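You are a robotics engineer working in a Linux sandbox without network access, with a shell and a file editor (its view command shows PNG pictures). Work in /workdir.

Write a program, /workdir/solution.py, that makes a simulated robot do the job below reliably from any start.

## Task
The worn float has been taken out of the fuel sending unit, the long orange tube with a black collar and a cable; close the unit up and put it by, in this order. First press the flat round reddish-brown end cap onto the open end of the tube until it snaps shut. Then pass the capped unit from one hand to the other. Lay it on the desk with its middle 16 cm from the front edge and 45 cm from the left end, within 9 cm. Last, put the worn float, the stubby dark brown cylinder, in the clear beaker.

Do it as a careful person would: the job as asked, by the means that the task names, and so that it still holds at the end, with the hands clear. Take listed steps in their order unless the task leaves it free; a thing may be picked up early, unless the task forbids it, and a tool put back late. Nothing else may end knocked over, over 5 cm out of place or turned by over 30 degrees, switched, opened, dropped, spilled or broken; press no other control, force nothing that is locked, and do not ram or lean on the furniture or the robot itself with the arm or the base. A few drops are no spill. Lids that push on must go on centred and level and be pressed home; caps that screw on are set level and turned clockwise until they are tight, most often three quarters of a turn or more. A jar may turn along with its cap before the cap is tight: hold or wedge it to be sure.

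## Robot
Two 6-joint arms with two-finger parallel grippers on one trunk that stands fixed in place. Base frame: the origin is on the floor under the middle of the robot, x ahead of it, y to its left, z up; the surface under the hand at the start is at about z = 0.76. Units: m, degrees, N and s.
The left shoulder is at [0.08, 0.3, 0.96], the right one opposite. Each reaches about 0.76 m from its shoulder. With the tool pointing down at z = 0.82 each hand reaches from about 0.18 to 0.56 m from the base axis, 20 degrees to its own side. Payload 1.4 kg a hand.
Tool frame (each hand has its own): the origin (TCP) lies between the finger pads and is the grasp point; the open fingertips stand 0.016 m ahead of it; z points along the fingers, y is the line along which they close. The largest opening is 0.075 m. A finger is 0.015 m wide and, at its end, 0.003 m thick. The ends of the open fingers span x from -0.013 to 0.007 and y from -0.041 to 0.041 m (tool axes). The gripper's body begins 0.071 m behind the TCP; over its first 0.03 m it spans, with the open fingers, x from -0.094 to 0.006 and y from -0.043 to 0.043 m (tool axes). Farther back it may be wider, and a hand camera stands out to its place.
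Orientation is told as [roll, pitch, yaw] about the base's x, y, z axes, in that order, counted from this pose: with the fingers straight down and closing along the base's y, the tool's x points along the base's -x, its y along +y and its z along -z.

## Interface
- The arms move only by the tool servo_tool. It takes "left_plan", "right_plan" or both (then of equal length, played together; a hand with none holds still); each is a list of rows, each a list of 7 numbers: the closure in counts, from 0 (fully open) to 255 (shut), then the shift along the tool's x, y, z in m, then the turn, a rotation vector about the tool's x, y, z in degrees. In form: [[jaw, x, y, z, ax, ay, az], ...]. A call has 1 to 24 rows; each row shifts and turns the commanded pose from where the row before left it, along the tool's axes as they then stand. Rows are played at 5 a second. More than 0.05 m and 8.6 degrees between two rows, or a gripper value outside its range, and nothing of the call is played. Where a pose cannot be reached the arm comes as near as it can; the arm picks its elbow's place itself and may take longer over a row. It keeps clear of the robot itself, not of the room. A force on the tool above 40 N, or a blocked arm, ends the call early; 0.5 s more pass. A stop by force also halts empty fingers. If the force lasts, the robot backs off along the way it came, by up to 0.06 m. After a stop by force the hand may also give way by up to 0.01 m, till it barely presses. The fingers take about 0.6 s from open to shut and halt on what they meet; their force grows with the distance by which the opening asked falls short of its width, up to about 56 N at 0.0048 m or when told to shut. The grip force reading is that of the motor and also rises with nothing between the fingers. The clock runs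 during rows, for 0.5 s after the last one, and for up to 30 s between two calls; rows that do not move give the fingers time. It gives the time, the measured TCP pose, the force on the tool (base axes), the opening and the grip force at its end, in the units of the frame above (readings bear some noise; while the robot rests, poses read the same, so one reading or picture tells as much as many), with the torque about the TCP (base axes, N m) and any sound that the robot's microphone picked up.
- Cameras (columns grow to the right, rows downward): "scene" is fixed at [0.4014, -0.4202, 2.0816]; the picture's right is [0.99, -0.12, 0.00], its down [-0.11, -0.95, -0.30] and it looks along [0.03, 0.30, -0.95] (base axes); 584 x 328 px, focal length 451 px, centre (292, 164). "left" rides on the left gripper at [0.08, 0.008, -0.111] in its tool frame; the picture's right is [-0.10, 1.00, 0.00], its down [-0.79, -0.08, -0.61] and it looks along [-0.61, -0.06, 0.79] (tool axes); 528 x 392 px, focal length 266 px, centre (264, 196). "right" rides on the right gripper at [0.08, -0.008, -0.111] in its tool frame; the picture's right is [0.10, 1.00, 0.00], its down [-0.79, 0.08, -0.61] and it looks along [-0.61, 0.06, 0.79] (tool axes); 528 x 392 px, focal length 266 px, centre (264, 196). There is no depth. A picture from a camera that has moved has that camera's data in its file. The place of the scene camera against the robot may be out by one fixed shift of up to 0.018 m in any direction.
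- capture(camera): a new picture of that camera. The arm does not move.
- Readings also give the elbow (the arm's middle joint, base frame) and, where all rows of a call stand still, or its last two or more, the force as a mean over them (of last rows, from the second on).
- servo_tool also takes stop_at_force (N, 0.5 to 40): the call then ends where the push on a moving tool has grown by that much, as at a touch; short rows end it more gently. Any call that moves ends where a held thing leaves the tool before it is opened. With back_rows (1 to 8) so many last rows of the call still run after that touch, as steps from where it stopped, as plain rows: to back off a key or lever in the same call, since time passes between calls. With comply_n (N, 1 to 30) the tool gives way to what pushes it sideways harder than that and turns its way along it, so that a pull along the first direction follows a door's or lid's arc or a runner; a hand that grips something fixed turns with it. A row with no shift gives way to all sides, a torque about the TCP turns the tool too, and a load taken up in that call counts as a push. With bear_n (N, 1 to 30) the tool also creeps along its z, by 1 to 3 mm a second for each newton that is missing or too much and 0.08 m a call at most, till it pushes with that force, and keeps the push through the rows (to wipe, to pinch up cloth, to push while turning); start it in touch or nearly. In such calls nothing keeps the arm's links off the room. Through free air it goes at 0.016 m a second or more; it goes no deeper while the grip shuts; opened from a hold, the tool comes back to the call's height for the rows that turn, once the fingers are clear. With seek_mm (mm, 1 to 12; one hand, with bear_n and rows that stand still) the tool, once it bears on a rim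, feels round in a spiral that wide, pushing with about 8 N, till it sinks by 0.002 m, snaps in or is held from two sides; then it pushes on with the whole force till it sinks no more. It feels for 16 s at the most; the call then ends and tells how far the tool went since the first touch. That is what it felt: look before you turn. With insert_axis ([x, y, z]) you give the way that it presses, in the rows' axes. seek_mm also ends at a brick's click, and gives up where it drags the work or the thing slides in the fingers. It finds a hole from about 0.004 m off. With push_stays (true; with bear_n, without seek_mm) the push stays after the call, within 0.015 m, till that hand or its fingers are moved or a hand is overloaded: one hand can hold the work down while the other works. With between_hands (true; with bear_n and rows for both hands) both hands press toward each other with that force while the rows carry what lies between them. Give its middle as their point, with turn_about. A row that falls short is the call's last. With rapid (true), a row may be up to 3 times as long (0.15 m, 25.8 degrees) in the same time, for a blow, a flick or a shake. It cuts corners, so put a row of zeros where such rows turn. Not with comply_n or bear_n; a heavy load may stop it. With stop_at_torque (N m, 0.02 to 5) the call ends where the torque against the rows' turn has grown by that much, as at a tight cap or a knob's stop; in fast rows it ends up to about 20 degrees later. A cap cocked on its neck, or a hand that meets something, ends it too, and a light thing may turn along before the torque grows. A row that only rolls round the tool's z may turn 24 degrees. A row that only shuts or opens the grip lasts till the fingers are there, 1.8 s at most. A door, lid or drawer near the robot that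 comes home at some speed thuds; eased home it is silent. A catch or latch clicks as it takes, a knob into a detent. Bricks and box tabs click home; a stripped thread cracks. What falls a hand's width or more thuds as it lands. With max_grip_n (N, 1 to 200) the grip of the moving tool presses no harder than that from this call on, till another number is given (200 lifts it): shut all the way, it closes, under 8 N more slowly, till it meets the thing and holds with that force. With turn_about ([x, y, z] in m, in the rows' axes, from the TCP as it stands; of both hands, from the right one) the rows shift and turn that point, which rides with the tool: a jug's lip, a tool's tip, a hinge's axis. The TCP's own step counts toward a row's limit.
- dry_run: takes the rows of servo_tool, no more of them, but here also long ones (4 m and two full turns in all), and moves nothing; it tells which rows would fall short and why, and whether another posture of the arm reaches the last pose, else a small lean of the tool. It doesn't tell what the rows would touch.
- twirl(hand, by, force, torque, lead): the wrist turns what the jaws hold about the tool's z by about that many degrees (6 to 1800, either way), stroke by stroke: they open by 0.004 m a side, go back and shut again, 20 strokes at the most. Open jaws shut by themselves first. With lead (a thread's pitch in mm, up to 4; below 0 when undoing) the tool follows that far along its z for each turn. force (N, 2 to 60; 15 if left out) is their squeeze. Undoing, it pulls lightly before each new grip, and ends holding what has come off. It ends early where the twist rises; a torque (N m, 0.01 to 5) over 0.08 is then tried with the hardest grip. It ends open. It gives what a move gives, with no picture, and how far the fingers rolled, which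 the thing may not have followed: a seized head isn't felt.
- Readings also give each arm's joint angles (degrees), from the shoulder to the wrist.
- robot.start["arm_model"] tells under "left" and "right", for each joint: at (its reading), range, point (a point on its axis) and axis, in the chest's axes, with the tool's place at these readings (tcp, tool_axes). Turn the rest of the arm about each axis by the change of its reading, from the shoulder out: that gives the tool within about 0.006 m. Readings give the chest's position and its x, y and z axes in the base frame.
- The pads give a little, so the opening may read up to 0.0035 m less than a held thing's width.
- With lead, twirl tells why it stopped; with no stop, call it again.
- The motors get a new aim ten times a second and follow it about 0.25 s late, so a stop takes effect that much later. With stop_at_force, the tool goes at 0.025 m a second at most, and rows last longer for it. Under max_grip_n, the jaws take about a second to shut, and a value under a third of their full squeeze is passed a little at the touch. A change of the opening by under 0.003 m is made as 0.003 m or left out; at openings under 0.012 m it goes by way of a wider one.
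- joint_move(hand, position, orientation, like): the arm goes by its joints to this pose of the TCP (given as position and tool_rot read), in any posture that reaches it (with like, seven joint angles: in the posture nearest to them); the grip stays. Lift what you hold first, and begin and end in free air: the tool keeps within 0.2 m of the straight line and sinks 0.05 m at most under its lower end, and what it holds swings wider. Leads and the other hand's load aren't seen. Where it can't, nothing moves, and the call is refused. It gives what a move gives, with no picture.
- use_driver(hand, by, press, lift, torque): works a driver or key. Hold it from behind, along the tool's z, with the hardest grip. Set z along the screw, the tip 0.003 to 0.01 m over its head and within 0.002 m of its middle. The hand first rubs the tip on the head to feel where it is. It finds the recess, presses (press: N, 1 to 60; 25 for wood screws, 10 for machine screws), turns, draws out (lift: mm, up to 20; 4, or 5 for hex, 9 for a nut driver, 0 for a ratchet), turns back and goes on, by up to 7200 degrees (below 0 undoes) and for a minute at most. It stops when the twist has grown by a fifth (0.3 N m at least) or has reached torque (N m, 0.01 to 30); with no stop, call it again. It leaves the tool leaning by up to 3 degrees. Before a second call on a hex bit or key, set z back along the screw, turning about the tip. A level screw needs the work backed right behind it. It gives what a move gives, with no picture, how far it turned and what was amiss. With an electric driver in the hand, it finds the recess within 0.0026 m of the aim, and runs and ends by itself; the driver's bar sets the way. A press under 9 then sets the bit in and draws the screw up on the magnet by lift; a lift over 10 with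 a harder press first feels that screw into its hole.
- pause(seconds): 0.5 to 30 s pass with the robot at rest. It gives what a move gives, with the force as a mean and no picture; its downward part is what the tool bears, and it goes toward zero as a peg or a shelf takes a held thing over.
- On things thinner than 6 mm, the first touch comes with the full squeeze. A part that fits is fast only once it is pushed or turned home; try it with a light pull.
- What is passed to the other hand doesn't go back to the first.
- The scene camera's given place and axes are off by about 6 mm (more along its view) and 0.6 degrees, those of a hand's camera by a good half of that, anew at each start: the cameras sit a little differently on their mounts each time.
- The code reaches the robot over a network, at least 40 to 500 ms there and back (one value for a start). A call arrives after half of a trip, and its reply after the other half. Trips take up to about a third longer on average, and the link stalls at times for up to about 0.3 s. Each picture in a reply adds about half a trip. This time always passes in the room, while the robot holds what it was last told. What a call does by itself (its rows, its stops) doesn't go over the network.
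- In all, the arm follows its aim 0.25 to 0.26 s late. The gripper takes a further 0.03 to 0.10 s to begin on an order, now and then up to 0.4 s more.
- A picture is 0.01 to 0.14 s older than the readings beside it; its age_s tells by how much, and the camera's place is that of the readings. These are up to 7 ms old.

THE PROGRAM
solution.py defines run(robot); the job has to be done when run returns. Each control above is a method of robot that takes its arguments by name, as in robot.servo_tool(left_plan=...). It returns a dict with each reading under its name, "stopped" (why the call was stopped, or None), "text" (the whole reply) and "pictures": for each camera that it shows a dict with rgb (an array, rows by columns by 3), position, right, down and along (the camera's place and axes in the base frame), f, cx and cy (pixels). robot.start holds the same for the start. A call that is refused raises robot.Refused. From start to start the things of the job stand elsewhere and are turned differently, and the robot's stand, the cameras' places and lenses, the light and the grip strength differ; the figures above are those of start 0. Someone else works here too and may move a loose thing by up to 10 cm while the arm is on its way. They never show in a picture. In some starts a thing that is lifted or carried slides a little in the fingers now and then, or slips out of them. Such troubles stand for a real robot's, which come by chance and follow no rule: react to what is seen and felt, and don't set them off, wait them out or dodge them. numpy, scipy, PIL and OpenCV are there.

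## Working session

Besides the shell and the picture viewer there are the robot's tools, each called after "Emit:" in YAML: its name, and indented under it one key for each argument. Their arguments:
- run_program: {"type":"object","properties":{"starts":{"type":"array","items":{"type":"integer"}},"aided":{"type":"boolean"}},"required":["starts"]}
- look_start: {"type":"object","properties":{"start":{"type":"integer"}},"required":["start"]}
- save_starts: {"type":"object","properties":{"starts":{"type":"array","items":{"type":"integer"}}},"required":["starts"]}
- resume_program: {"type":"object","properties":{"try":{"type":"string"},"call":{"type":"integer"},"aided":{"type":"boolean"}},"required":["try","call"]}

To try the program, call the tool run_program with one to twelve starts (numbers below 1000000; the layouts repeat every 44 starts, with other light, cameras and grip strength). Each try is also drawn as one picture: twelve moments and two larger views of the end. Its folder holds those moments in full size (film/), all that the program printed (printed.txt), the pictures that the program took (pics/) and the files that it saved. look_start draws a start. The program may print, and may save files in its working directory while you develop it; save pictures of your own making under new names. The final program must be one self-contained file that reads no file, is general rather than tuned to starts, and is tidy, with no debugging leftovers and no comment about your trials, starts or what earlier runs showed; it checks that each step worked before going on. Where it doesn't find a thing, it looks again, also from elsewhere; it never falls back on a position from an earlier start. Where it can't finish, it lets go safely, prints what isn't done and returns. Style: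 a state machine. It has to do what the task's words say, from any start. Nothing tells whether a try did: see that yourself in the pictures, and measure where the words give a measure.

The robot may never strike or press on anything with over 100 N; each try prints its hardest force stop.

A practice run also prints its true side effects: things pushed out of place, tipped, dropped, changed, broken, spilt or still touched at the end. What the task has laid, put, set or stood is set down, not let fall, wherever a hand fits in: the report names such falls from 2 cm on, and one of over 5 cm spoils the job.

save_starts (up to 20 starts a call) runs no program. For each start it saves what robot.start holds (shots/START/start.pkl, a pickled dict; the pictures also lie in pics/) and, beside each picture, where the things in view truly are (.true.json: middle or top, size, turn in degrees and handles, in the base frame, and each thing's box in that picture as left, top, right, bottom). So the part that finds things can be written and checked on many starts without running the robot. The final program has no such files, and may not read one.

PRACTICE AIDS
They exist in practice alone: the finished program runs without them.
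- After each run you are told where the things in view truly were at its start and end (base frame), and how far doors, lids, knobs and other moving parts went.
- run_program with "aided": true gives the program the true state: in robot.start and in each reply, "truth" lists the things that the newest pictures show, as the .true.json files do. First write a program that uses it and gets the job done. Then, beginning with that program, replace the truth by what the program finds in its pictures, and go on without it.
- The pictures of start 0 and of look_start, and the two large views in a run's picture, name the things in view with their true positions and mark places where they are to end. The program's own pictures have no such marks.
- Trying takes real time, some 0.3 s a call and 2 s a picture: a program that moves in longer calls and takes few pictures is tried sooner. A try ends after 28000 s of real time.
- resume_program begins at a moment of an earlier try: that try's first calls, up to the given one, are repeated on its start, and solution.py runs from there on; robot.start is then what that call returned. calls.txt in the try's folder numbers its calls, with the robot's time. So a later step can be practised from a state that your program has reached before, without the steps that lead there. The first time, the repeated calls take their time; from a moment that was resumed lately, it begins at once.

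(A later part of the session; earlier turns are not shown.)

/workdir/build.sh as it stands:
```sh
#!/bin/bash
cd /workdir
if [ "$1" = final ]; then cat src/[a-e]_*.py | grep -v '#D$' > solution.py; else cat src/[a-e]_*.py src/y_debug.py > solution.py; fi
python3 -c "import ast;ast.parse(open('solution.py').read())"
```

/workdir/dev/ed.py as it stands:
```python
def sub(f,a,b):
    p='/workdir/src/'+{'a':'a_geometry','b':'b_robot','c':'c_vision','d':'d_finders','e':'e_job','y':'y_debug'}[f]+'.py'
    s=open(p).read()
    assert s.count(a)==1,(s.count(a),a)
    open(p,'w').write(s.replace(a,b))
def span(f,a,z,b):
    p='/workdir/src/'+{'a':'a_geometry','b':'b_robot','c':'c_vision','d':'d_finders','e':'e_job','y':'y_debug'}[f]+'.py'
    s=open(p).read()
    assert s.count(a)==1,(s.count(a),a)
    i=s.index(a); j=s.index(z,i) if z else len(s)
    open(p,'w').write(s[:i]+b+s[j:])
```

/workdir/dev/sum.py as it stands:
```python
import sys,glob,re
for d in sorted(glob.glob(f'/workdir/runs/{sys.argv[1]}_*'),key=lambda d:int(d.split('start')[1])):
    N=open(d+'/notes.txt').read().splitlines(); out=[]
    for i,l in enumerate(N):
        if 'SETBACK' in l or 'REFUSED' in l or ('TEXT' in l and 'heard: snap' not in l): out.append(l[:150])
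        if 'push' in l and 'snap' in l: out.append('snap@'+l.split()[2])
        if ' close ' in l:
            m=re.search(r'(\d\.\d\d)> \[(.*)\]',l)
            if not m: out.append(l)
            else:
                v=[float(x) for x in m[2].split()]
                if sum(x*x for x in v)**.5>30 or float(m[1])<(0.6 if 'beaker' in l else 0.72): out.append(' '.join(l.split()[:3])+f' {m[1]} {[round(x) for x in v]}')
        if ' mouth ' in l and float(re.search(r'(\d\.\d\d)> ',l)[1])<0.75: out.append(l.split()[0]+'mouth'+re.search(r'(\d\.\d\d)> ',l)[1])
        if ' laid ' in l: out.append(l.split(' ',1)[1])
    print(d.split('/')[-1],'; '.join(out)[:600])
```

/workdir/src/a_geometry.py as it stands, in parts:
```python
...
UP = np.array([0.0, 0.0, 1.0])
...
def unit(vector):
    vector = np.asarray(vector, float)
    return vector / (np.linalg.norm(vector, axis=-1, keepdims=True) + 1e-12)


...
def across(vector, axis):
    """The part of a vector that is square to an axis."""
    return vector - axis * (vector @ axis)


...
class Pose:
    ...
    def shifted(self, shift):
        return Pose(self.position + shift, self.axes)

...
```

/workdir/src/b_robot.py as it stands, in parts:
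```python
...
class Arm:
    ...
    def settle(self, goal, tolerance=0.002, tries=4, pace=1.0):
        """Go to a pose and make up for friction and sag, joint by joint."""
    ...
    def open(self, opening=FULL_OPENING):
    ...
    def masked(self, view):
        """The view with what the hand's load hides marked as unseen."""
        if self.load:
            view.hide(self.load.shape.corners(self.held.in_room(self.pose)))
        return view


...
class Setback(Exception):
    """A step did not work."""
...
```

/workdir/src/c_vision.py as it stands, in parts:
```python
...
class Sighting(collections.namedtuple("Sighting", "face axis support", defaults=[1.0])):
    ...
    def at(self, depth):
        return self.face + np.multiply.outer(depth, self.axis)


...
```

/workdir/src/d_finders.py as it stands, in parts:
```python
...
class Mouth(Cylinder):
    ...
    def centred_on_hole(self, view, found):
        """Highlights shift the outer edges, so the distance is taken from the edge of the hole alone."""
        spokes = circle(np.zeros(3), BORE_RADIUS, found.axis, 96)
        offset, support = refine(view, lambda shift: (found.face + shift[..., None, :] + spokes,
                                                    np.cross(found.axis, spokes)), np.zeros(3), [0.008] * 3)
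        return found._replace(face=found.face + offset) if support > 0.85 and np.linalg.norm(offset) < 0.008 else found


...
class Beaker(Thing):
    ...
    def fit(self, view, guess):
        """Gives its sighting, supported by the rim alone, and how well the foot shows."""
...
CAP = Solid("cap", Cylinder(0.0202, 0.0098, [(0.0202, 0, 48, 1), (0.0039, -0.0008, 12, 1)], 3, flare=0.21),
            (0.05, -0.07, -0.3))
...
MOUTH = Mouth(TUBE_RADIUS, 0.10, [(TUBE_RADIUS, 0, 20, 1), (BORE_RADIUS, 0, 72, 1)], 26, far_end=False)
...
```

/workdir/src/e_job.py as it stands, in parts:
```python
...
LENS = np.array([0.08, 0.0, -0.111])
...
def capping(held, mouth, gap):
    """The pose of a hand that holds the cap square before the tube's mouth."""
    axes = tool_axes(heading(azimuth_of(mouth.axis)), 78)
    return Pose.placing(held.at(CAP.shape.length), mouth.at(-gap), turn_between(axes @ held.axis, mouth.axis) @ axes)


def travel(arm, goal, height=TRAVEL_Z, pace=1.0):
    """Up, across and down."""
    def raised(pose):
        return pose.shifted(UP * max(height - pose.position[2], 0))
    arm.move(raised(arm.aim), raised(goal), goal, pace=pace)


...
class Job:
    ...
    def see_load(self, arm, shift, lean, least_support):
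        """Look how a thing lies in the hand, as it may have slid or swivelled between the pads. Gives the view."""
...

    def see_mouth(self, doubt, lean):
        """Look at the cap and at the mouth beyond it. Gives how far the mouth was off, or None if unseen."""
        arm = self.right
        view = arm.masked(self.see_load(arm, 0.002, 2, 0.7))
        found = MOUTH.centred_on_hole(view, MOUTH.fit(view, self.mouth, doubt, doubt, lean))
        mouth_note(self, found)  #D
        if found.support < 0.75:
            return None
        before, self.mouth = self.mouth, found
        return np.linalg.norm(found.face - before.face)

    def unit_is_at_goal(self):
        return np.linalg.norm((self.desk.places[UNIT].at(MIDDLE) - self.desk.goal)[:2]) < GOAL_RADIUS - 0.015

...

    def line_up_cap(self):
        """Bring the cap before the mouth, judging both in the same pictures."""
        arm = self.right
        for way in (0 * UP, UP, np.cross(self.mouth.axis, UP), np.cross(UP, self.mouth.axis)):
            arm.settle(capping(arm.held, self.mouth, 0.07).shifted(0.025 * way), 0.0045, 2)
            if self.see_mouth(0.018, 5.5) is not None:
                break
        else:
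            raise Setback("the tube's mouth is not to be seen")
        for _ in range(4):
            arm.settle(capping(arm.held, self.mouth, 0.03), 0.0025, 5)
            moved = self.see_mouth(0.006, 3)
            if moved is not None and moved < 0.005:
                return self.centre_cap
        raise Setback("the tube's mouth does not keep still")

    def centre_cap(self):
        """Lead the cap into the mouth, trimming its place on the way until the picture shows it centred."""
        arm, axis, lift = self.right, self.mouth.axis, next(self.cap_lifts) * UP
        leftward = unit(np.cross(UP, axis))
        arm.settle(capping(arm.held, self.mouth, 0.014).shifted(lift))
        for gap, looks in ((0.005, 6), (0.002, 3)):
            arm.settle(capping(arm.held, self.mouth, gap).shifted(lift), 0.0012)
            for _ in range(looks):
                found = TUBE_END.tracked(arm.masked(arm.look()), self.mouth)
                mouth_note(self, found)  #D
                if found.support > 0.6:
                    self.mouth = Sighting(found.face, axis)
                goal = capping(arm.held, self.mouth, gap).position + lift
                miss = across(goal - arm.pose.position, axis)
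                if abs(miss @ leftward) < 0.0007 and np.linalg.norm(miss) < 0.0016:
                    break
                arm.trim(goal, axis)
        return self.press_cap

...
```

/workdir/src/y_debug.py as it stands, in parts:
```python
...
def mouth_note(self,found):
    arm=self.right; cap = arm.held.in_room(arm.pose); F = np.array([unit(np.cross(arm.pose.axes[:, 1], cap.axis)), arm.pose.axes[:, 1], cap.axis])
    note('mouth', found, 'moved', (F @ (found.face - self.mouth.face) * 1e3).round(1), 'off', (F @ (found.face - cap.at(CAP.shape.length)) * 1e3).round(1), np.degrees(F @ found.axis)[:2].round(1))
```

```bash
cd /workdir && for s in 259 303 347; do echo == $s; grep -c "close cap" runs/055_start$s/notes.txt; grep -n "STATE take_cap" -A 14 runs/055_start$s/notes.txt | cut -c1-130 | head -16; grep "cap in right" runs/055_start$s/notes.txt | head -1| cut -c1-130; done; tail -32 runs/055_start259/notes.txt | cut -c1-150; grep mouth runs/055_start303/notes.txt | head -8 | cut -c1-170
```

```text
== 259
3
10:[7] STATE take_cap
11-[11] close cap <[425.5 -70.5 765.6] [-0.04 -0.002 -0.999] 0.89> [ -3.3 -11.2 -4.2]
12-[13] close cap <[431.5 -73.1 765.7] [-0.041 0.011 -0.999] 0.92> [ 6. -2.6 0. ]
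13-[15] close cap <[433.5 -73.3 766.5] [-0.056 0.019 -0.998] 0.86> [ 1.9 -0.2 0.9]
14-[22] cap in right 0.0437 <[-2.2 -0.6 7. ] [-0.027 0.056 0.998] 0.89> was <[-2.5 -2.6 8.1] [-0.037 0.04 0.999] 0.86>
15-[24] scan unit <[550.6 170.6 796.6] [-0.976 0.213 -0.051] 0.69>
16-[24] scan float <[310.5 -92.9 790. ] [-0. -0. -1.] 1.05>
17-[24] scan beaker <[ 352.5 -165.3 854. ] [-0. -0. -1.] 1.14>
18-[24] STATE take_unit
19-[27] close unit <[576.6 158.2 802. ] [-0.961 0.238 -0.143] 0.86> [ 26. -12.4 5.5]
20-[29] close unit <[570.2 157.9 802.3] [-0.962 0.239 -0.132] 0.82> [-6.4 -0.3 0.3]
21-[31] close unit <[567. 158.1 802.4] [-0.962 0.237 -0.135] 0.85> [-3.1 0.1 0. ]
22-[38] unit in left 0.043 <[-53.6 -0.4 8.1] [ 0.976 -0. -0.217] 0.79> was <[-54.7 0.4 8.1] [ 0.976 0.001 -0.217] 0.85>
23-[38] STATE brace_unit
24-[38] brace <[380. 75. 976.] [ 0.419 0.726 -0.545] 1.00>
[22] cap in right 0.0437 <[-2.2 -0.6 7. ] [-0.027 0.056 0.998] 0.89> was <[-2.5 -2.6 8.1] [-0.037 0.04 0.999] 0.86>
== 303
3
10:[7] STATE take_cap
11-[11] close cap <[428.8 -70. 764.7] [-0.029 0.014 -0.999] 0.90> [-6.7 -4.9 -5.1]
12-[13] close cap <[430.7 -71.3 764.5] [-0.047 0.017 -0.999] 0.89> [ 1.8 -1.3 -0.2]
13-[15] close cap <[433.8 -73.7 765. ] [-0.049 0.028 -0.998] 0.88> [ 3.1 -2.4 0.5]
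14-[22] cap in right 0.044 <[-2.1 0.1 8.1] [-0.049 0.021 0.999] 0.96> was <[-3.1 -3.9 8.8] [-0.054 0.013 0.998] 0.88>
15-[24] scan unit <[556.8 174.9 797.3] [-0.98 0.187 -0.073] 0.79>
16-[24] scan float <[ 312.4 -105.1 790. ] [-0. -0. -1.] 0.92>
17-[24] scan beaker <[ 428.8 -140.3 854. ] [-0. -0. -1.] 1.26>
18-[24] STATE take_unit
19-[27] close unit <[576.6 158.5 802.6] [-0.962 0.232 -0.146] 0.83> [ 19.8 -16.4 5.3]
20-[29] close unit <[570.1 157.9 802.5] [-0.962 0.232 -0.142] 0.86> [-6.5 -0.6 -0.1]
21-[31] close unit <[567.7 157.6 802.4] [-0.963 0.232 -0.137] 0.86> [-2.4 -0.3 -0.1]
22-[37] unit in left 0.043 <[-53.9 -0.5 8.2] [ 0.976 0.001 -0.218] 0.85> was <[-55.9 0.1 8.4] [ 0.977 -0.001 -0.214] 0.86>
23-[37] STATE brace_unit
24-[37] brace <[380. 75. 976.] [ 0.419 0.726 -0.545] 1.00>
[22] cap in right 0.044 <[-2.1 0.1 8.1] [-0.049 0.021 0.999] 0.96> was <[-3.1 -3.9 8.8] [-0.054 0.013 0.998] 0.88>
== 347
3
10:[7] STATE take_cap
11-[10] close cap <[428. -69.5 767.2] [-0.044 0.026 -0.999] 0.86> [ 1.7 12.7 -2.6]
12-[12] close cap <[431.4 -70.7 768.6] [-0.034 0.014 -0.999] 0.84> [ 3.4 -1.2 1.4]
13-[14] close cap <[434.6 -73.1 768.7] [-0.031 0.019 -0.999] 0.88> [ 3.2 -2.3 0.1]
14-[23] cap in right 0.0443 <[-1.1 -0.2 7.9] [0.028 0.028 0.999] 0.89> was <[-0.2 -1.4 8. ] [0.011 0.027 1. ] 0.88>
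15-[25] scan unit <[551.3 152.5 795.6] [-0.977 0.206 -0.062] 0.82>
16-[25] scan float <[ 306.2 -119. 790. ] [-0. -0. -1.] 0.96>
17-[25] scan beaker <[ 417.8 -156.6 854. ] [-0. -0. -1.] 1.17>
18-[25] STATE take_unit
19-[28] close unit <[577. 158.6 803.7] [-0.964 0.234 -0.13 ] 0.94> [25.7 6. 8.2]
20-[30] close unit <[570.9 161.3 802.4] [-0.964 0.225 -0.144] 0.87> [-6.1 2.8 -1.3]
21-[32] close unit <[567.6 157.9 802.3] [-0.964 0.233 -0.131] 0.83> [-3.3 -3.4 -0.1]
22-[38] unit in left 0.043 <[-54.8 -0.5 7.7] [ 0.976 0.001 -0.219] 0.76> was <[-56.1 0.1 7.6] [ 0.977 0.001 -0.213] 0.83>
23-[38] STATE brace_unit
24-[38] brace <[380. 75. 976.] [ 0.419 0.726 -0.545] 1.00>
[23] cap in right 0.0443 <[-1.1 -0.2 7.9] [0.028 0.028 0.999] 0.89> was <[-0.2 -1.4 8. ] [0.011 0.027 1. ] 0.88>
[228] unit by right 0.09 <[519. 93.8 942.6] [-0.959 -0.233 0.158] 0.85> [ 1.6 11. -9.1]
[230] unit by right 0.045 <[519.5 91.4 942.4] [-0.96 -0.229 0.161] 0.81> [ 0.5 -2.5 -0.2]
[234] openings 0.043 0.043 0.0433
[234] STATE give_over
[238] STATE lay_unit
[238] lay [0.425 0.16 0.031] 3.0 -25
[240] unit in right 0.0432 <[-93.1 -0.1 42. ] [ 0.881 -0.001 -0.473] 0.91> was <[-96.9 0.9 34. ] [ 0.927 -0.001 -0.375] 0.81>
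[242] lower [-0.9 -1.2 11.1] 0.0012 [0.0, -1.1, 0.3]
[243] lower [1.3 0.7 8.7] 0.0048 [1.2, 1.6, 0.4]
[244] lower [4.1 3. 6.7] 0.0088 [-0.1, -0.9, 1.4]
[245] lower [7.1 4.2 4.9] 0.013 [2.1, 2.5, 0.2]
[246] lower [8.4 7.2 1.7] 0.0158 [-3.0, -3.9, 2.9]
[249] STATE check_unit
[251] scan unit <[542.8 35.2 797.3] [-0.991 0.123 -0.055] 0.60>
[251] scan float <[310.5 -94.5 790. ] [-0. -0. -1.] 0.99>
[251] scan beaker <[ 352.5 -167.3 854. ] [-0. -0. -1.] 1.01>
[251] laid [-8.4 12.9 32.7]
[251] STATE take_float
[254] close float <[ 311.3 -115.5 780.1] [-0.002 -0.015 -1. ] 0.96> [ 0.9 -21. -9.9]
[256] close float <[ 313.9 -112.4 784.3] [-0.017 0.001 -1. ] 0.82> [2.6 3.1 4.2]
[258] close float <[ 317.9 -113.7 783.1] [ 0.021 0.006 -1. ] 0.72> [ 4. -1.4 -1.2]
[264] float in right 0.0306 <[-5.4 -0. 4.1] [0.566 0.002 0.824] 0.86> was <[-4.3 -0. 6.6] [0.488 0.018 0.873] 0.72>
[264] STATE put_float
[266] close beaker <[ 356.2 -179. 851.2] [ 0.014 0.068 -0.998] 0.92> [ 3.8 -11.7 -2.8]
[268] close beaker <[ 358.3 -180.9 851.7] [-0.014 0.041 -0.999] 1.03> [ 2. -1.8 0.5]
[274] close beaker <[ 361.2 -181.2 851.2] [ 0.004 0.069 -0.998] 0.82> [ 2.9 -0.3 -0.5]
[277] STATE release_float
[282] STATE check_unit
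[284] scan unit <[542.8 35.2 797.3] [-0.991 0.123 -0.055] 0.61>
[284] scan float <[ 352.1 -163.3 790. ] [-0. -0. -1.] 0.88>
[284] scan beaker <[ 348.5 -165.3 854. ] [-0. -0. -1.] 0.91>
[284] laid [-8.4 12.9 32.7]
[43] mouth <[410.1 76.8 983.2] [ 0.366 0.774 -0.517] 0.99> moved [-15.1 -25. 9.9] off [-18.9 -23.6 80.9] [-2.4 5.1]
[47] mouth <[406.7 75.6 983.1] [ 0.305 0.766 -0.566] 0.71> moved [ 1.4 2.5 -2.1] off [-0.5 3.5 28.2] [2.5 4.1]
[50] mouth <[407.1 75.7 982.9] [ 0.303 0.764 -0.57 ] 0.73> moved [ 1.4 2.2 -1.8] off [ 0.2 1.9 27.9] [3.4 3.2]
[52] mouth <[408.1 74.7 982.5] [ 0.303 0.761 -0.574] 0.69> moved [ 2.1 0.9 -2. ] off [ 2.8 2.2 27.4] [4. 3.2]
[56] mouth <[408. 75.5 982.6] [ 0.302 0.759 -0.576] 0.72> moved [ 1.5 1.3 -1.5] off [ 1.5 1.2 28.1] [4.3 3. ]
[56] SETBACK the tube's mouth does not keep still
[66] mouth <[409.2 73.4 978.6] [ 0.372 0.781 -0.502] 0.92> moved [ -9.4 -26.1 9.6] off [-10.6 -28.1 78.4] [-2.8 3.8]
[70] mouth <[408.5 72.1 978.2] [ 0.305 0.779 -0.548] 0.73> moved [ 1.1 0.1 -1.1] off [ 0.5 1.6 29.5] [3. 3.7]
```

```bash
cd /workdir && grep -m3 mouth runs/055_start284/notes.txt | cut -c1-60; python3 dev/show.py 4 170 90 370 290 1.7 055_start303:43,47 055_start284:$(grep -m2 mouth runs/055_start284/notes.txt | sed 's/^\[\([0-9]*\)\].*/\1/' | paste -sd,)
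```

```text
[44] mouth <[354.1 79.7 980.5] [ 0.458 0.744 -0.486] 0.99> m
[46] mouth <[355. 79.6 979. ] [ 0.46 0.765 -0.451] 0.85> mov
[51] mouth <[356.6 79. 979.6] [ 0.457 0.769 -0.447] 0.97> mo
```

View /workdir/v/m.png

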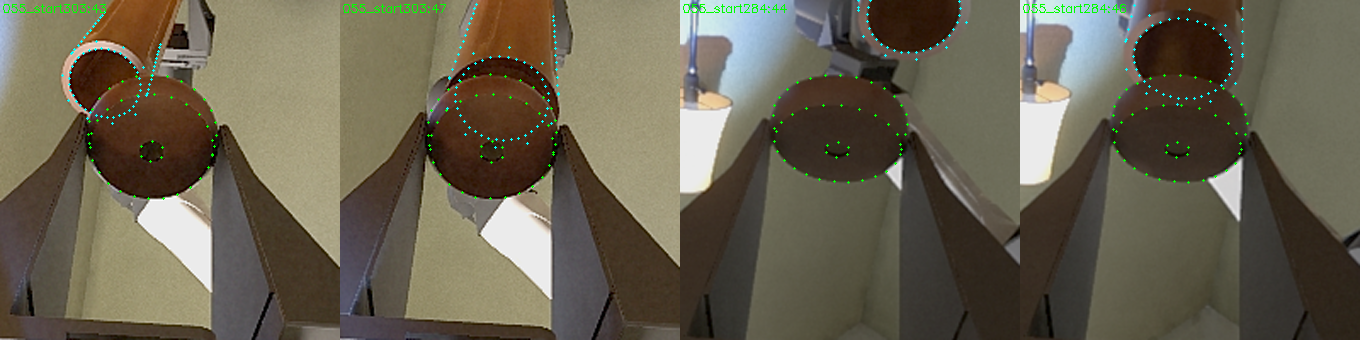

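```bash
cd /workdir && python3 - <<'E'
exec(open('dev/ed.py').read())
sub('e',"def travel(arm",'''def peeking(held, mouth, gap):
    """The same pose, raised by as much as the camera needs to see the mouth past the cap."""
    lens = LENS - held.at(CAP.shape.length)
    shown = gap * (np.linalg.norm(across(lens, held.axis)) - CAP.radius) / -(lens @ held.axis)
    return capping(held, mouth, gap).shifted(max(0.031 - shown, 0) * unit(across(UP, mouth.axis)))


def travel(arm''')
sub('e',"arm.settle(capping(arm.held, self.mouth, 0.03), 0.0025, 5)","arm.settle(peeking(arm.held, self.mouth, 0.03), 0.0025, 5)")
E
./build.sh
```

```text
(no output)
```

Emit:
run_program:
  starts: [259,303,347,391,435]

```text
start 259: the program ran to its end; ended at 229 s after 139 calls; force stops 0; side effects: none; picture: runs/056_start259/film.png
truly, at the start (base frame, m): fuel sending unit middle [0.48, 0.184, 0.794], turned -166.0 degrees; desk front top [0.408, -0.318, 0.76], turned -97.0 degrees; old sender float middle [0.315, -0.107, 0.775], turned -4.0 degrees; lab beaker middle [0.431, -0.145, 0.807], turned 176.0 degrees; sender connector middle [0.378, 0.156, 0.767], turned 60.0 degrees; connector latch middle [0.36, 0.148, 0.767], turned to -0.0 degrees (shut 0.0, open 14.0); sender end cap middle [0.437, -0.07, 0.765], turned -97.0 degrees; sender cable middle [0.531, 0.095, 0.782]; tester switch middle [0.656, -0.278, 0.814], turned to -10.0 degrees (shut -10.0, open 10.0); fuel gauge tester middle [0.686, -0.27, 0.795], turned -97.0 degrees; one amp fuse middle [0.662, -0.387, 0.767], turned -102.0 degrees; fuse dish middle [0.659, -0.412, 0.77], turned -97.0 degrees; smoked five amp fuse middle [0.656, -0.435, 0.767], turned -97.0 degrees; test probe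 middle [0.601, -0.077, 0.768], turned 101.0 degrees; test probe middle [0.625, -0.088, 0.768], turned 97.0 degrees; tester battery middle [0.733, -0.23, 0.796], turned -97.0 degrees
truly, at the end (base frame, m): fuel sending unit middle [0.478, 0.04, 0.795], turned -171.0 degrees; desk front top [0.408, -0.318, 0.76], turned -97.0 degrees; old sender float middle [0.423, -0.147, 0.779], turned -18.0 degrees; lab beaker middle [0.431, -0.145, 0.807], turned 176.0 degrees
truly, parts that move: connector latch turns from 0 (shut) to 14 (open) degrees: -0 at the start, -0 to -0 on the way, -0 at the end; tester switch turns from -10 (shut) to 10 (open) degrees: -10 at the start, -10 to -10 on the way, -10 at the end; multimeter dial turns from 0 (shut) to 135 (open) degrees: 0 at the start, 0 to 0 on the way, 0 at the end; monitor power key slides from 0 (shut) to 1 (open) mm: -0 at the start, -0 to -0 on the way, -0 at the end; keyboard tray slides from 0 (shut) to 280 (open) mm: 0 at the start, 0 to 0 on the way, 0 at the end

start 303: the program ran to its end; ended at 183 s after 151 calls; force stops 0; side effects: none; picture: runs/056_start303/film.png
truly, at the start (base frame, m): fuel sending unit middle [0.48, 0.184, 0.794], turned -166.0 degrees; desk front top [0.408, -0.318, 0.76], turned -97.0 degrees; old sender float middle [0.315, -0.107, 0.775], turned -4.0 degrees; lab beaker middle [0.431, -0.145, 0.807], turned 176.0 degrees; sender connector middle [0.378, 0.156, 0.767], turned 60.0 degrees; connector latch middle [0.36, 0.148, 0.767], turned to -0.0 degrees (shut 0.0, open 14.0); sender end cap middle [0.437, -0.07, 0.765], turned -97.0 degrees; sender cable middle [0.531, 0.095, 0.782]; tester switch middle [0.656, -0.278, 0.814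], turned to -10.0 degrees (shut -10.0, open 10.0); fuel gauge tester middle [0.686, -0.27, 0.795], turned -97.0 degrees; one amp fuse middle [0.662, -0.387, 0.767], turned -102.0 degrees; fuse dish middle [0.659, -0.412, 0.77], turned -97.0 degrees; test probe middle [0.601, -0.077, 0.768], turned 101.0 degrees; test probe middle [0.625, -0.088, 0.768], turned 97.0 degrees; tester battery middle [0.733, -0.23, 0.796], turned -97.0 degrees; red lead plug middle [0.716, -0.082, 0.797], turned -77.0 degrees
truly, at the end (base frame, m): fuel sending unit middle [0.478, 0.037, 0.795], turned -177.0 degrees; desk front top [0.408, -0.318, 0.76], turned -97.0 degrees; old sender float middle [0.436, -0.144, 0.779], turned -18.0 degrees; lab beaker middle [0.431, -0.145, 0.807], turned 176.0 degrees
truly, parts that move: connector latch turns from 0 (shut) to 14 (open) degrees: -0 at the start, -0 to -0 on the way, -0 at the end; tester switch turns from -10 (shut) to 10 (open) degrees: -10 at the start, -10 to -10 on the way, -10 at the end; multimeter dial turns from 0 (shut) to 135 (open) degrees: 0 at the start, 0 to 0 on the way, 0 at the end; keyboard tray slides from 0 (shut) to 280 (open) mm: 0 at the start, 0 to 0 on the way, 0 at the end

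start 347: the program ran to its end; ended at 251 s after 139 calls; force stops 0; side effects: none; picture: runs/056_start347/film.png
truly, at the start (base frame, m): fuel sending unit middle [0.48, 0.184, 0.794], turned -166.0 degrees; desk front top [0.408, -0.318, 0.76], turned -97.0 degrees; old sender float middle [0.315, -0.107, 0.775], turned -4.0 degrees; lab beaker middle [0.431, -0.145, 0.807], turned 176.0 degrees; sender connector middle [0.378, 0.156, 0.767], turned 60.0 degrees; connector latch middle [0.36, 0.148, 0.767], turned to -0.0 degrees (shut 0.0, open 14.0); sender end cap middle [0.437, -0.07, 0.765], turned -97.0 degrees; fuse holder cap middle [0.652, -0.318, 0.821], turned -97.0 degrees; sender cable middle [0.531, 0.095, 0.782]; tester switch middle [0.656, -0.278, 0.814], turned to -10.0 degrees (shut -10.0, open 10.0); fuel gauge tester middle [0.686, -0.27, 0.795], turned -97.0 degrees; fuse dish middle [0.659, -0.412, 0.77], turned -97.0 degrees; test probe middle [0.601, -0.077, 0.768], turned 101.0 degrees; test probe middle [0.625, -0.088, 0.768], turned 97.0 degrees; tester battery middle [0.733, -0.23, 0.796], turned -97.0 degrees; red lead plug middle [0.716, -0.082, 0.797], turned -77.0 degrees
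truly, at the end (base frame, m): fuel sending unit middle [0.473, 0.012, 0.794], turned -166.0 degrees; desk front top [0.408, -0.318, 0.76], turned -97.0 degrees; old sender float middle [0.428, -0.138, 0.779], turned -25.0 degrees; lab beaker middle [0.431, -0.146, 0.807], turned 176.0 degrees
truly, parts that move: connector latch turns from 0 (shut) to 14 (open) degrees: -0 at the start, -0 to -0 on the way, -0 at the end; tester switch turns from -10 (shut) to 10 (open) degrees: -10 at the start, -10 to -10 on the way, -10 at the end; multimeter dial turns from 0 (shut) to 135 (open) degrees: 0 at the start, 0 to 0 on the way, 0 at the end; monitor power key slides from 0 (shut) to 1 (open) mm: -0 at the start, -0 to -0 on the way, -0 at the end; keyboard tray slides from 0 (shut) to 280 (open) mm: 0 at the start, 0 to 0 on the way, 0 at the end

start 391: the program ran to its end; ended at 463 s after 242 calls; force stops 0; side effects: none; picture: runs/056_start391/film.png
truly, at the start (base frame, m): fuel sending unit middle [0.48, 0.184, 0.794], turned -166.0 degrees; desk front top [0.408, -0.318, 0.76], turned -97.0 degrees; old sender float middle [0.315, -0.107, 0.775], turned -4.0 degrees; lab beaker middle [0.431, -0.145, 0.807], turned 176.0 degrees; sender connector middle [0.378, 0.156, 0.767], turned 60.0 degrees; connector latch middle [0.36, 0.148, 0.767], turned to -0.0 degrees (shut 0.0, open 14.0); fuse holder cap middle [0.652, -0.318, 0.821], turned -97.0 degrees; sender end cap middle [0.437, -0.07, 0.765], turned -97.0 degrees; sender cable middle [0.531, 0.095, 0.782]; tester switch middle [0.656, -0.278, 0.814], turned to -10.0 degrees (shut -10.0, open 10.0); fuel gauge tester middle [0.686, -0.27, 0.795], turned -97.0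 degrees; one amp fuse middle [0.662, -0.387, 0.767], turned -102.0 degrees; fuse dish middle [0.659, -0.412, 0.77], turned -97.0 degrees; smoked five amp fuse middle [0.656, -0.435, 0.767], turned -97.0 degrees; test probe middle [0.601, -0.077, 0.768], turned 101.0 degrees; test probe middle [0.625, -0.088, 0.768], turned 97.0 degrees
truly, at the end (base frame, m): fuel sending unit middle [0.471, 0.047, 0.794], turned -169.0 degrees; desk front top [0.408, -0.318, 0.76], turned -97.0 degrees; old sender float middle [0.419, -0.148, 0.779], turned -18.0 degrees; lab beaker middle [0.431, -0.145, 0.807], turned 176.0 degrees
truly, parts that move: connector latch turns from 0 (shut) to 14 (open) degrees: -0 at the start, -0 to -0 on the way, -0 at the end; tester switch turns from -10 (shut) to 10 (open) degrees: -10 at the start, -10 to -10 on the way, -10 at the end; multimeter dial turns from 0 (shut) to 135 (open) degrees: 0 at the start, 0 to 0 on the way, 0 at the end; keyboard tray slides from 0 (shut) to 280 (open) mm: 0 at the start, 0 to 0 on the way, 0 at the end
line_up_cap: the tube's mouth does not keep still
line_up_cap: the tube's mouth does not keep still
line_up_cap: the tube's mouth does not keep still
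line_up_cap: the tube's mouth does not keep still

start 435: the program ran to its end; ended at 222 s after 134 calls; force stops 0; side effects: none; picture: runs/056_start435/film.png
truly, at the start (base frame, m): fuel sending unit middle [0.48, 0.184, 0.794], turned -166.0 degrees; desk front top [0.408, -0.318, 0.76], turned -97.0 degrees; old sender float middle [0.315, -0.107, 0.775], turned -4.0 degrees; lab beaker middle [0.431, -0.145, 0.807], turned 176.0 degrees; sender connector middle [0.378, 0.156, 0.767], turned 60.0 degrees; connector latch middle [0.36, 0.148, 0.767], turned to -0.0 degrees (shut 0.0, open 14.0); fuse holder cap middle [0.652, -0.318, 0.821], turned -97.0 degrees; sender cable middle [0.531, 0.095, 0.782]; sender end cap middle [0.437, -0.07, 0.765], turned -97.0 degrees; tester switch middle [0.656, -0.278, 0.814], turned to -10.0 degrees (shut -10.0, open 10.0); fuel gauge tester middle [0.686, -0.27, 0.795], turned -97.0 degrees; one amp fuse middle [0.662, -0.387, 0.767], turned -102.0 degrees; fuse dish middle [0.659, -0.412, 0.77], turned -97.0 degrees; test probe middle [0.601, -0.077, 0.768], turned 101.0 degrees; test probe middle [0.625, -0.088, 0.768], turned 97.0 degrees; tester battery middle [0.733, -0.23, 0.796], turned -97.0 degrees
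truly, at the end (base frame, m): fuel sending unit middle [0.489, 0.048, 0.795], turned 116.0 degrees; desk front top [0.408, -0.318, 0.76], turned -97.0 degrees; old sender float middle [0.436, -0.148, 0.779], turned -2.0 degrees; lab beaker middle [0.432, -0.146, 0.807], turned 177.0 degrees
truly, parts that move: connector latch turns from 0 (shut) to 14 (open) degrees: -0 at the start, -0 to -0 on the way, -0 at the end; tester switch turns from -10 (shut) to 10 (open) degrees: -10 at the start, -10 to -10 on the way, -10 at the end; multimeter dial turns from 0 (shut) to 135 (open) degrees: 0 at the start, 0 to 0 on the way, 0 at the end; keyboard tray slides from 0 (shut) to 280 (open) mm: 0 at the start, 0 to 0 on the way, 0 at the end
```

```bash
cd /workdir && python3 dev/sum.py 056; grep "mouth\|cap in\|SETB" runs/056_start391/notes.txt | cut -c1-160 | head -40; for s in 259 303 347 435; do echo $s; grep " mouth" runs/056_start$s/notes.txt | cut -c1-160|head -5; done
```

```text
056_start259 [57]mouth0.67; snap@15; laid [-1.8 16.3 31.9]; laid [-1.9 16.3 31.9]
056_start303 snap@15; laid [ 1.2 6.8 32.6]; laid [ 1.1 6.8 32.8]
056_start347 snap@18; laid [ -3.4 -12.2 30.1]; laid [ -3.5 -12.2 30.1]
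[23] cap in right 0.0435 <[-2.6 0.1 8.2] [0.046 0.025 0.999] 0.91> was <[-2.9 0.4 7.7] [-0.047 0.043 0.998] 0.89>
[44] cap in right 0.0435 <[-3. 0.8 8.2] [0.059 0.019 0.998] 0.72> was <[-2.6 0.1 8.2] [0.046 0.025 0.999] 0.91>
[44] mouth <[408. 77.6 983.3] [ 0.36 0.777 -0.516] 0.91> moved [-15.1 -22.7 9.6] off [-18.7 -23.4 79.3] [-2.9 6.1]
[47] cap in right 0.0435 <[-2. -0.1 7.4] [0.062 0.011 0.998] 0.71> was <[-3. 0.8 8.2] [0.059 0.019 0.998] 0.72>
[47] mouth <[401.5 69.2 986.3] [ 0.299 0.766 -0.569] 0.70> moved [ 2.9 2.2 -10.4] off [14.6 2.7 19.5] [3.2 4. ]
[49] cap in right 0.0435 <[-2.3 0.3 7.2] [0.07 0.009 0.997] 0.74> was <[-2. -0.1 7.4] [0.062 0.011 0.998] 0.71>
[49] mouth <[402.5 68.5 986.1] [ 0.3 0.763 -0.572] 0.76> moved [ 3.2 1. -10.5] off [16.7 1.6 20.3] [3.2 3.6]
[51] cap in right 0.0435 <[-2.5 -0. 7.4] [0.067 0.017 0.998] 0.78> was <[-2.3 0.3 7.2] [0.07 0.009 0.997] 0.74>
[51] mouth <[402.4 68.4 986.4] [ 0.303 0.764 -0.57 ] 0.72> moved [-0.2 0. -0.3] off [12.1 0.2 28.5] [-0.2 0.6]
[53] cap in right 0.0435 <[-2.2 -0.5 7.5] [0.06 0.02 0.998] 0.72> was <[-2.5 -0. 7.4] [0.067 0.017 0.998] 0.78>
[53] mouth <[401.3 68.8 986.4] [ 0.289 0.748 -0.598] 0.70> moved [-0.1 1.2 -0.3] off [13.2 1.9 28.5] [2.1 1.2]
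[53] SETBACK the tube's mouth does not keep still
[63] cap in right 0.0435 <[-2.7 0.5 8.3] [0.057 0.014 0.998] 0.75> was <[-2.2 -0.5 7.5] [0.06 0.02 0.998] 0.72>
[63] mouth <[407.5 72.5 974. ] [ 0.368 0.792 -0.488] 0.86> moved [ -4.7 -24.9 10.9] off [ -6.7 -24.2 78.9] [-3.7 5.5]
[66] cap in right 0.0435 <[-2.1 -0.1 7.6] [0.06 0.008 0.998] 0.77> was <[-2.7 0.5 8.3] [0.057 0.014 0.998] 0.75>
[66] mouth <[404.7 64.7 976.2] [ 0.295 0.789 -0.539] 0.72> moved [ 2.1 -0.8 -8.2] off [16.6 0.6 22.2] [3.3 4.9]
[70] cap in right 0.0435 <[-2.3 0.1 7.5] [0.063 0.008 0.998] 0.77> was <[-2.1 -0.1 7.6] [0.06 0.008 0.998] 0.77>
[70] mouth <[404.5 64.8 976.5] [ 0.294 0.793 -0.534] 0.76> moved [ 1.9 -0.5 -8.4] off [16.5 -0.5 21.9] [2.9 4.4]
[73] cap in right 0.0435 <[-2.3 -0. 7.4] [0.067 0.01 0.998] 0.72> was <[-2.3 0.1 7.5] [0.063 0.008 0.998] 0.77>
[73] mouth <[402.3 66.3 976.7] [ 0.288 0.78 -0.555] 0.67> moved [-0.5 2.6 0.4] off [14. 2.6 30.1] [1.3 0.7]
[77] cap in right 0.0435 <[-2.2 0. 7.2] [0.071 0.009 0.997] 0.76> was <[-2.3 -0. 7.4] [0.067 0.01 0.998] 0.72>
[77] mouth <[403. 65.5 976.9] [ 0.289 0.776 -0.561] 0.70> moved [-0.4 1.6 -0.1] off [13.4 2.5 30.1] [1.7 0.8]
[77] SETBACK the tube's mouth does not keep still
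[88] cap in right 0.0435 <[-2.9 0.5 8.1] [0.062 0.012 0.998] 0.68> was <[-2.2 0. 7.2] [0.071 0.009 0.997] 0.76>
[88] mouth <[403.8 69. 970. ] [ 0.366 0.797 -0.481] 0.91> moved [ 1.2 -23.6 8.9] off [ -3.2 -22.1 78.5] [-4.5 5.1]
[93] cap in right 0.0435 <[-2.1 -0.6 7. ] [0.068 0.01 0.998] 0.74> was <[-2.2 0. 7.2] [0.071 0.009 0.997] 0.76>
[93] mouth <[402.4 63. 973.2] [ 0.295 0.798 -0.525] 0.85> moved [ 0.1 -1.3 -6.8] off [15.3 -1.3 23.9] [3.3 4.2]
[95] cap in right 0.0435 <[-2.2 0.3 6.9] [0.069 0.011 0.998] 0.76> was <[-2.1 -0.6 7. ] [0.068 0.01 0.998] 0.74>
[95] mouth <[403.5 61.4 970.5] [ 0.263 0.808 -0.527] 0.36> moved [ 2.9 -1.6 0.4] off [15. -1.5 30.3] [0.1 2.8]
[99] cap in right 0.0435 <[-2.2 -0.4 7. ] [0.072 0.015 0.997] 0.82> was <[-2.2 0.3 6.9] [0.069 0.011 0.998] 0.76>
[99] mouth <[402. 63.6 973.4] [ 0.29 0.786 -0.546] 0.63> moved [-0.4 0.6 0.2] off [14.6 1.5 29.9] [1.2 0.7]
[101] cap in right 0.0435 <[-2.4 -0. 7. ] [0.073 0.012 0.997] 0.80> was <[-2.2 -0.4 7. ] [0.072 0.015 0.997] 0.82>
[101] mouth <[401. 64. 970.1] [ 0.299 0.794 -0.529] 0.49> moved [2.4 1.7 2. ] off [14.7 2.1 31. ] [0.2 0.6]
[101] SETBACK the tube's mouth does not keep still
[112] cap in right 0.0435 <[-2.8 0.7 8.1] [0.062 0.016 0.998] 0.77> was <[-2.4 -0. 7. ] [0.073 0.012 0.997] 0.80>
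[112] mouth <[411.7 81.7 978.8] [ 0.351 0.791 -0.501] 0.90> moved [-14. -23.8 16.7] off [-14.5 -22.8 84.1] [-2.2 6.1]
[116] cap in right 0.0435 <[-3.3 0.1 6.8] [0.061 0.008 0.998] 0.71> was <[-2.8 0.7 8.1] [0.062 0.016 0.998] 0.77>
[116] mouth <[405.3 74.1 983.1] [ 0.284 0.78 -0.557] 0.74> moved [ 1.1 2.5 -10.4] off [15.5 4.1 20.2] [3.7 4.2]
[119] cap in right 0.0435 <[-2.4 0.1 7.4] [0.067 0.006 0.998] 0.75> was <[-3.3 0.1 6.8] [0.061 0.008 0.998] 0.71>
[119] mouth <[408.4 79. 977.8] [ 0.286 0.782 -0.553] 0.54> moved [ 2.7 1.8 -2.8] off [15.4 2.6 26.8] [3.2 3.5]
259
[44] mouth <[407.7 77.8 984.4] [ 0.356 0.773 -0.524] 0.98> moved [-16. -22.4 8.8] off [-17.5 -22.7 79.7] [-2.4 6.1]
[46] mouth <[403.7 68.4 987.9] [ 0.299 0.765 -0.57 ] 0.90> moved [ 2.6 -0.6 -10.4] off [19.6 0.2 18.8] [2.4 4.6]
[49] mouth <[402.2 67.1 989.2] [ 0.301 0.767 -0.566] 0.94> moved [-0. 0.9 -2.2] off [16.8 0.2 28.2] [0.2 1. ]
[53] mouth <[401.8 67.3 989.3] [ 0.285 0.76 -0.584] 0.84> moved [-0.2 0.4 -0. ] off [1.4 1.1 6.2] [1.3 2.2]
[57] mouth <[402.4 67.1 989.3] [ 0.293 0.765 -0.574] 0.67> moved [ 0. -0.6 -0. ] off [-0.1 -0.5 6. ] [0.3 1.8]
303
[43] mouth <[410.7 77.5 984.5] [ 0.366 0.772 -0.519] 0.97> moved [-16.7 -25.1 10.1] off [-21.4 -22.3 79.8] [-2.5 5.7]
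[47] mouth <[403.5 69.6 988.9] [ 0.303 0.76 -0.575] 0.86> moved [ 1.6 2.9 -11. ] off [17.1 3.1 18.3] [3.5 4. ]
[49] mouth <[403.7 67.5 988.7] [ 0.3 0.752 -0.587] 0.91> moved [ 1.3 -1. -1.4] off [18.8 1.1 26.6] [1.4 0.9]
[55] mouth <[402.6 66.1 986.4] [ 0.292 0.751 -0.592] 0.80> moved [ 2.9 0.6 -0. ] off [4. 1.2 4.6] [0.5 1.4]
[58] mouth <[402.8 65.9 986.2] [ 0.29 0.748 -0.596] 0.79> moved [ 0.2 -0.3 0. ] off [ 0.8 -0.2 5.6] [0.1 1.2]
347
[46] mouth <[411. 81.6 990.7] [ 0.349 0.77 -0.534] 0.93> moved [-23.9 -23.2 9.5] off [-24.2 -20.8 80.7] [-1. 7.4]
[49] mouth <[404. 69.7 994.2] [ 0.292 0.747 -0.597] 0.82> moved [ 4.5 0.9 -13.4] off [19.5 2. 17.3] [4. 5.1]
[52] mouth <[403.5 69.5 993.7] [ 0.273 0.723 -0.635] 0.79> moved [0.6 0.4 0. ] off [13.8 1.3 28.7] [2.7 2.8]
[57] mouth <[403.1 68.4 992.3] [ 0.269 0.727 -0.632] 0.81> moved [ 1.8 -0. 0. ] off [1.8 0.1 5.1] [-0.4 2.7]
[62] mouth <[403.1 67.8 991.6] [ 0.269 0.725 -0.634] 0.75> moved [ 0.9 -0.2 0. ] off [-0. 0.2 2.7] [-0.4 3. ]
435
[44] mouth <[410.9 77.7 987.1] [ 0.358 0.768 -0.53 ] 0.93> moved [-19.1 -25.3 8.4] off [-24. -25.7 76.7] [-1.7 5.2]
[48] mouth <[404.5 66.6 991.6] [ 0.307 0.756 -0.578] 0.93> moved [ 3. 0.8 -13.3] off [22.4 1.9 17.1] [3.1 3.6]
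[50] mouth <[403.3 67.6 991.3] [ 0.294 0.743 -0.602] 0.92> moved [-0. 1.5 0.7] off [17.1 1.3 29.5] [1.9 1.4]
[54] mouth <[404.1 67.5 991.5] [ 0.287 0.735 -0.614] 0.83> moved [-0.3 -0.9 0. ] off [ 0.4 -0.3 5.4] [1.1 1.4]
[57] mouth <[403.8 66.2 989.8] [ 0.284 0.742 -0.607] 0.86> moved [ 2.2 -0.1 -0. ] off [ 2.3 -0.6 2.5] [0.4 1.6]Traceback (most recent call last):
  File "/workdir/dev/sum.py", line 13, in <module>
    if ' mouth ' in l and float(re.search(r'(\d\.\d\d)> ',l)[1])<0.75: out.append(l.split()[0]+'mouth'+re.search(r'(\d\.\d\d)> ',l)[1])
                                ~~~~~~~~~~~~~~~~~~~~~~~~~~~~^^^
TypeError: 'NoneType' object is not subscriptable
```

```bash
cd /workdir && sed -i "s/if ' mouth ' in l and/if '] mouth ' in l and/" dev/sum.py; python3 dev/show.py 4 190 70 350 230 2.2 056_start391:44,47,95,101 056_start303:47,49 056_start435:48,50
```

```text
(no output)
```

View /workdir/v/m.png

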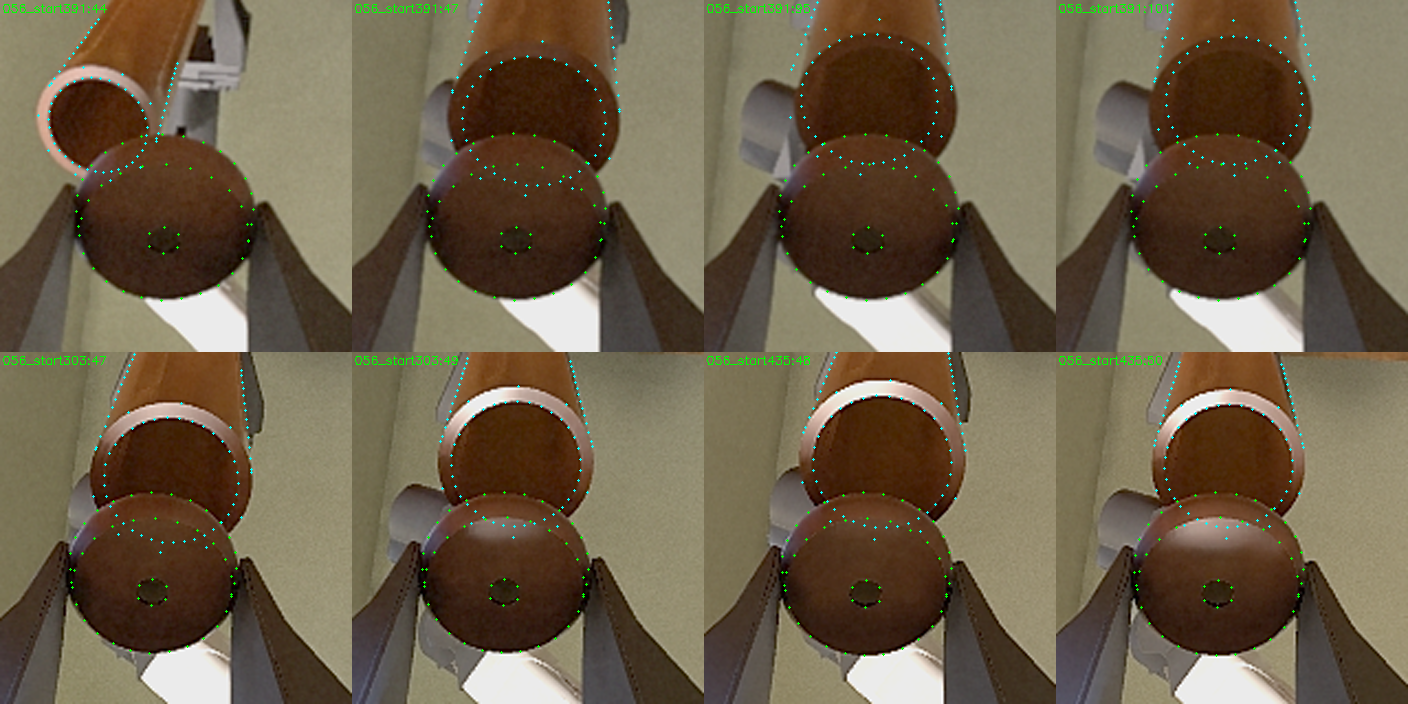

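```bash
cd /workdir && python3 - <<'E'
exec(open('dev/ed.py').read())
span('e',"    def see_mouth(self","    def unit_is_at_goal",'''    def see_mouth(self, gap, tries, doubt, lean):
        """Look at the cap and at the mouth beyond it, stepping aside if need be. Gives how far the mouth was off."""
        arm, leftward = self.right, np.cross(UP, self.mouth.axis)
        for way in (0 * UP, UP, -leftward, leftward):
            arm.settle(peeking(arm.held, self.mouth, gap).shifted((0.011 + gap / 5) * way), 0.001 + gap / 20, tries)
            view = arm.masked(self.see_load(arm, 0.002, 2, 0.7))
            found = MOUTH.centred_on_hole(view, MOUTH.fit(view, self.mouth, doubt, doubt, lean))
            mouth_note(self, found)  #D
            if found.support > 0.75:
                before, self.mouth = self.mouth, found
                return np.linalg.norm(found.face - before.face)
        raise Setback("the tube's mouth is not to be seen")

''')
span('e',"    def line_up_cap(self","    def centre_cap",'''    def line_up_cap(self):
        """Bring the cap before the mouth, judging both in the same pictures."""
        self.see_mouth(gap=0.07, tries=2, doubt=0.018, lean=5.5)
        for _ in range(4):
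            if self.see_mouth(gap=0.03, tries=5, doubt=0.006, lean=3) < 0.005:
                return self.centre_cap
        raise Setback("the tube's mouth does not keep still")

''')
E
./build.sh
```

```text
(no output)
```

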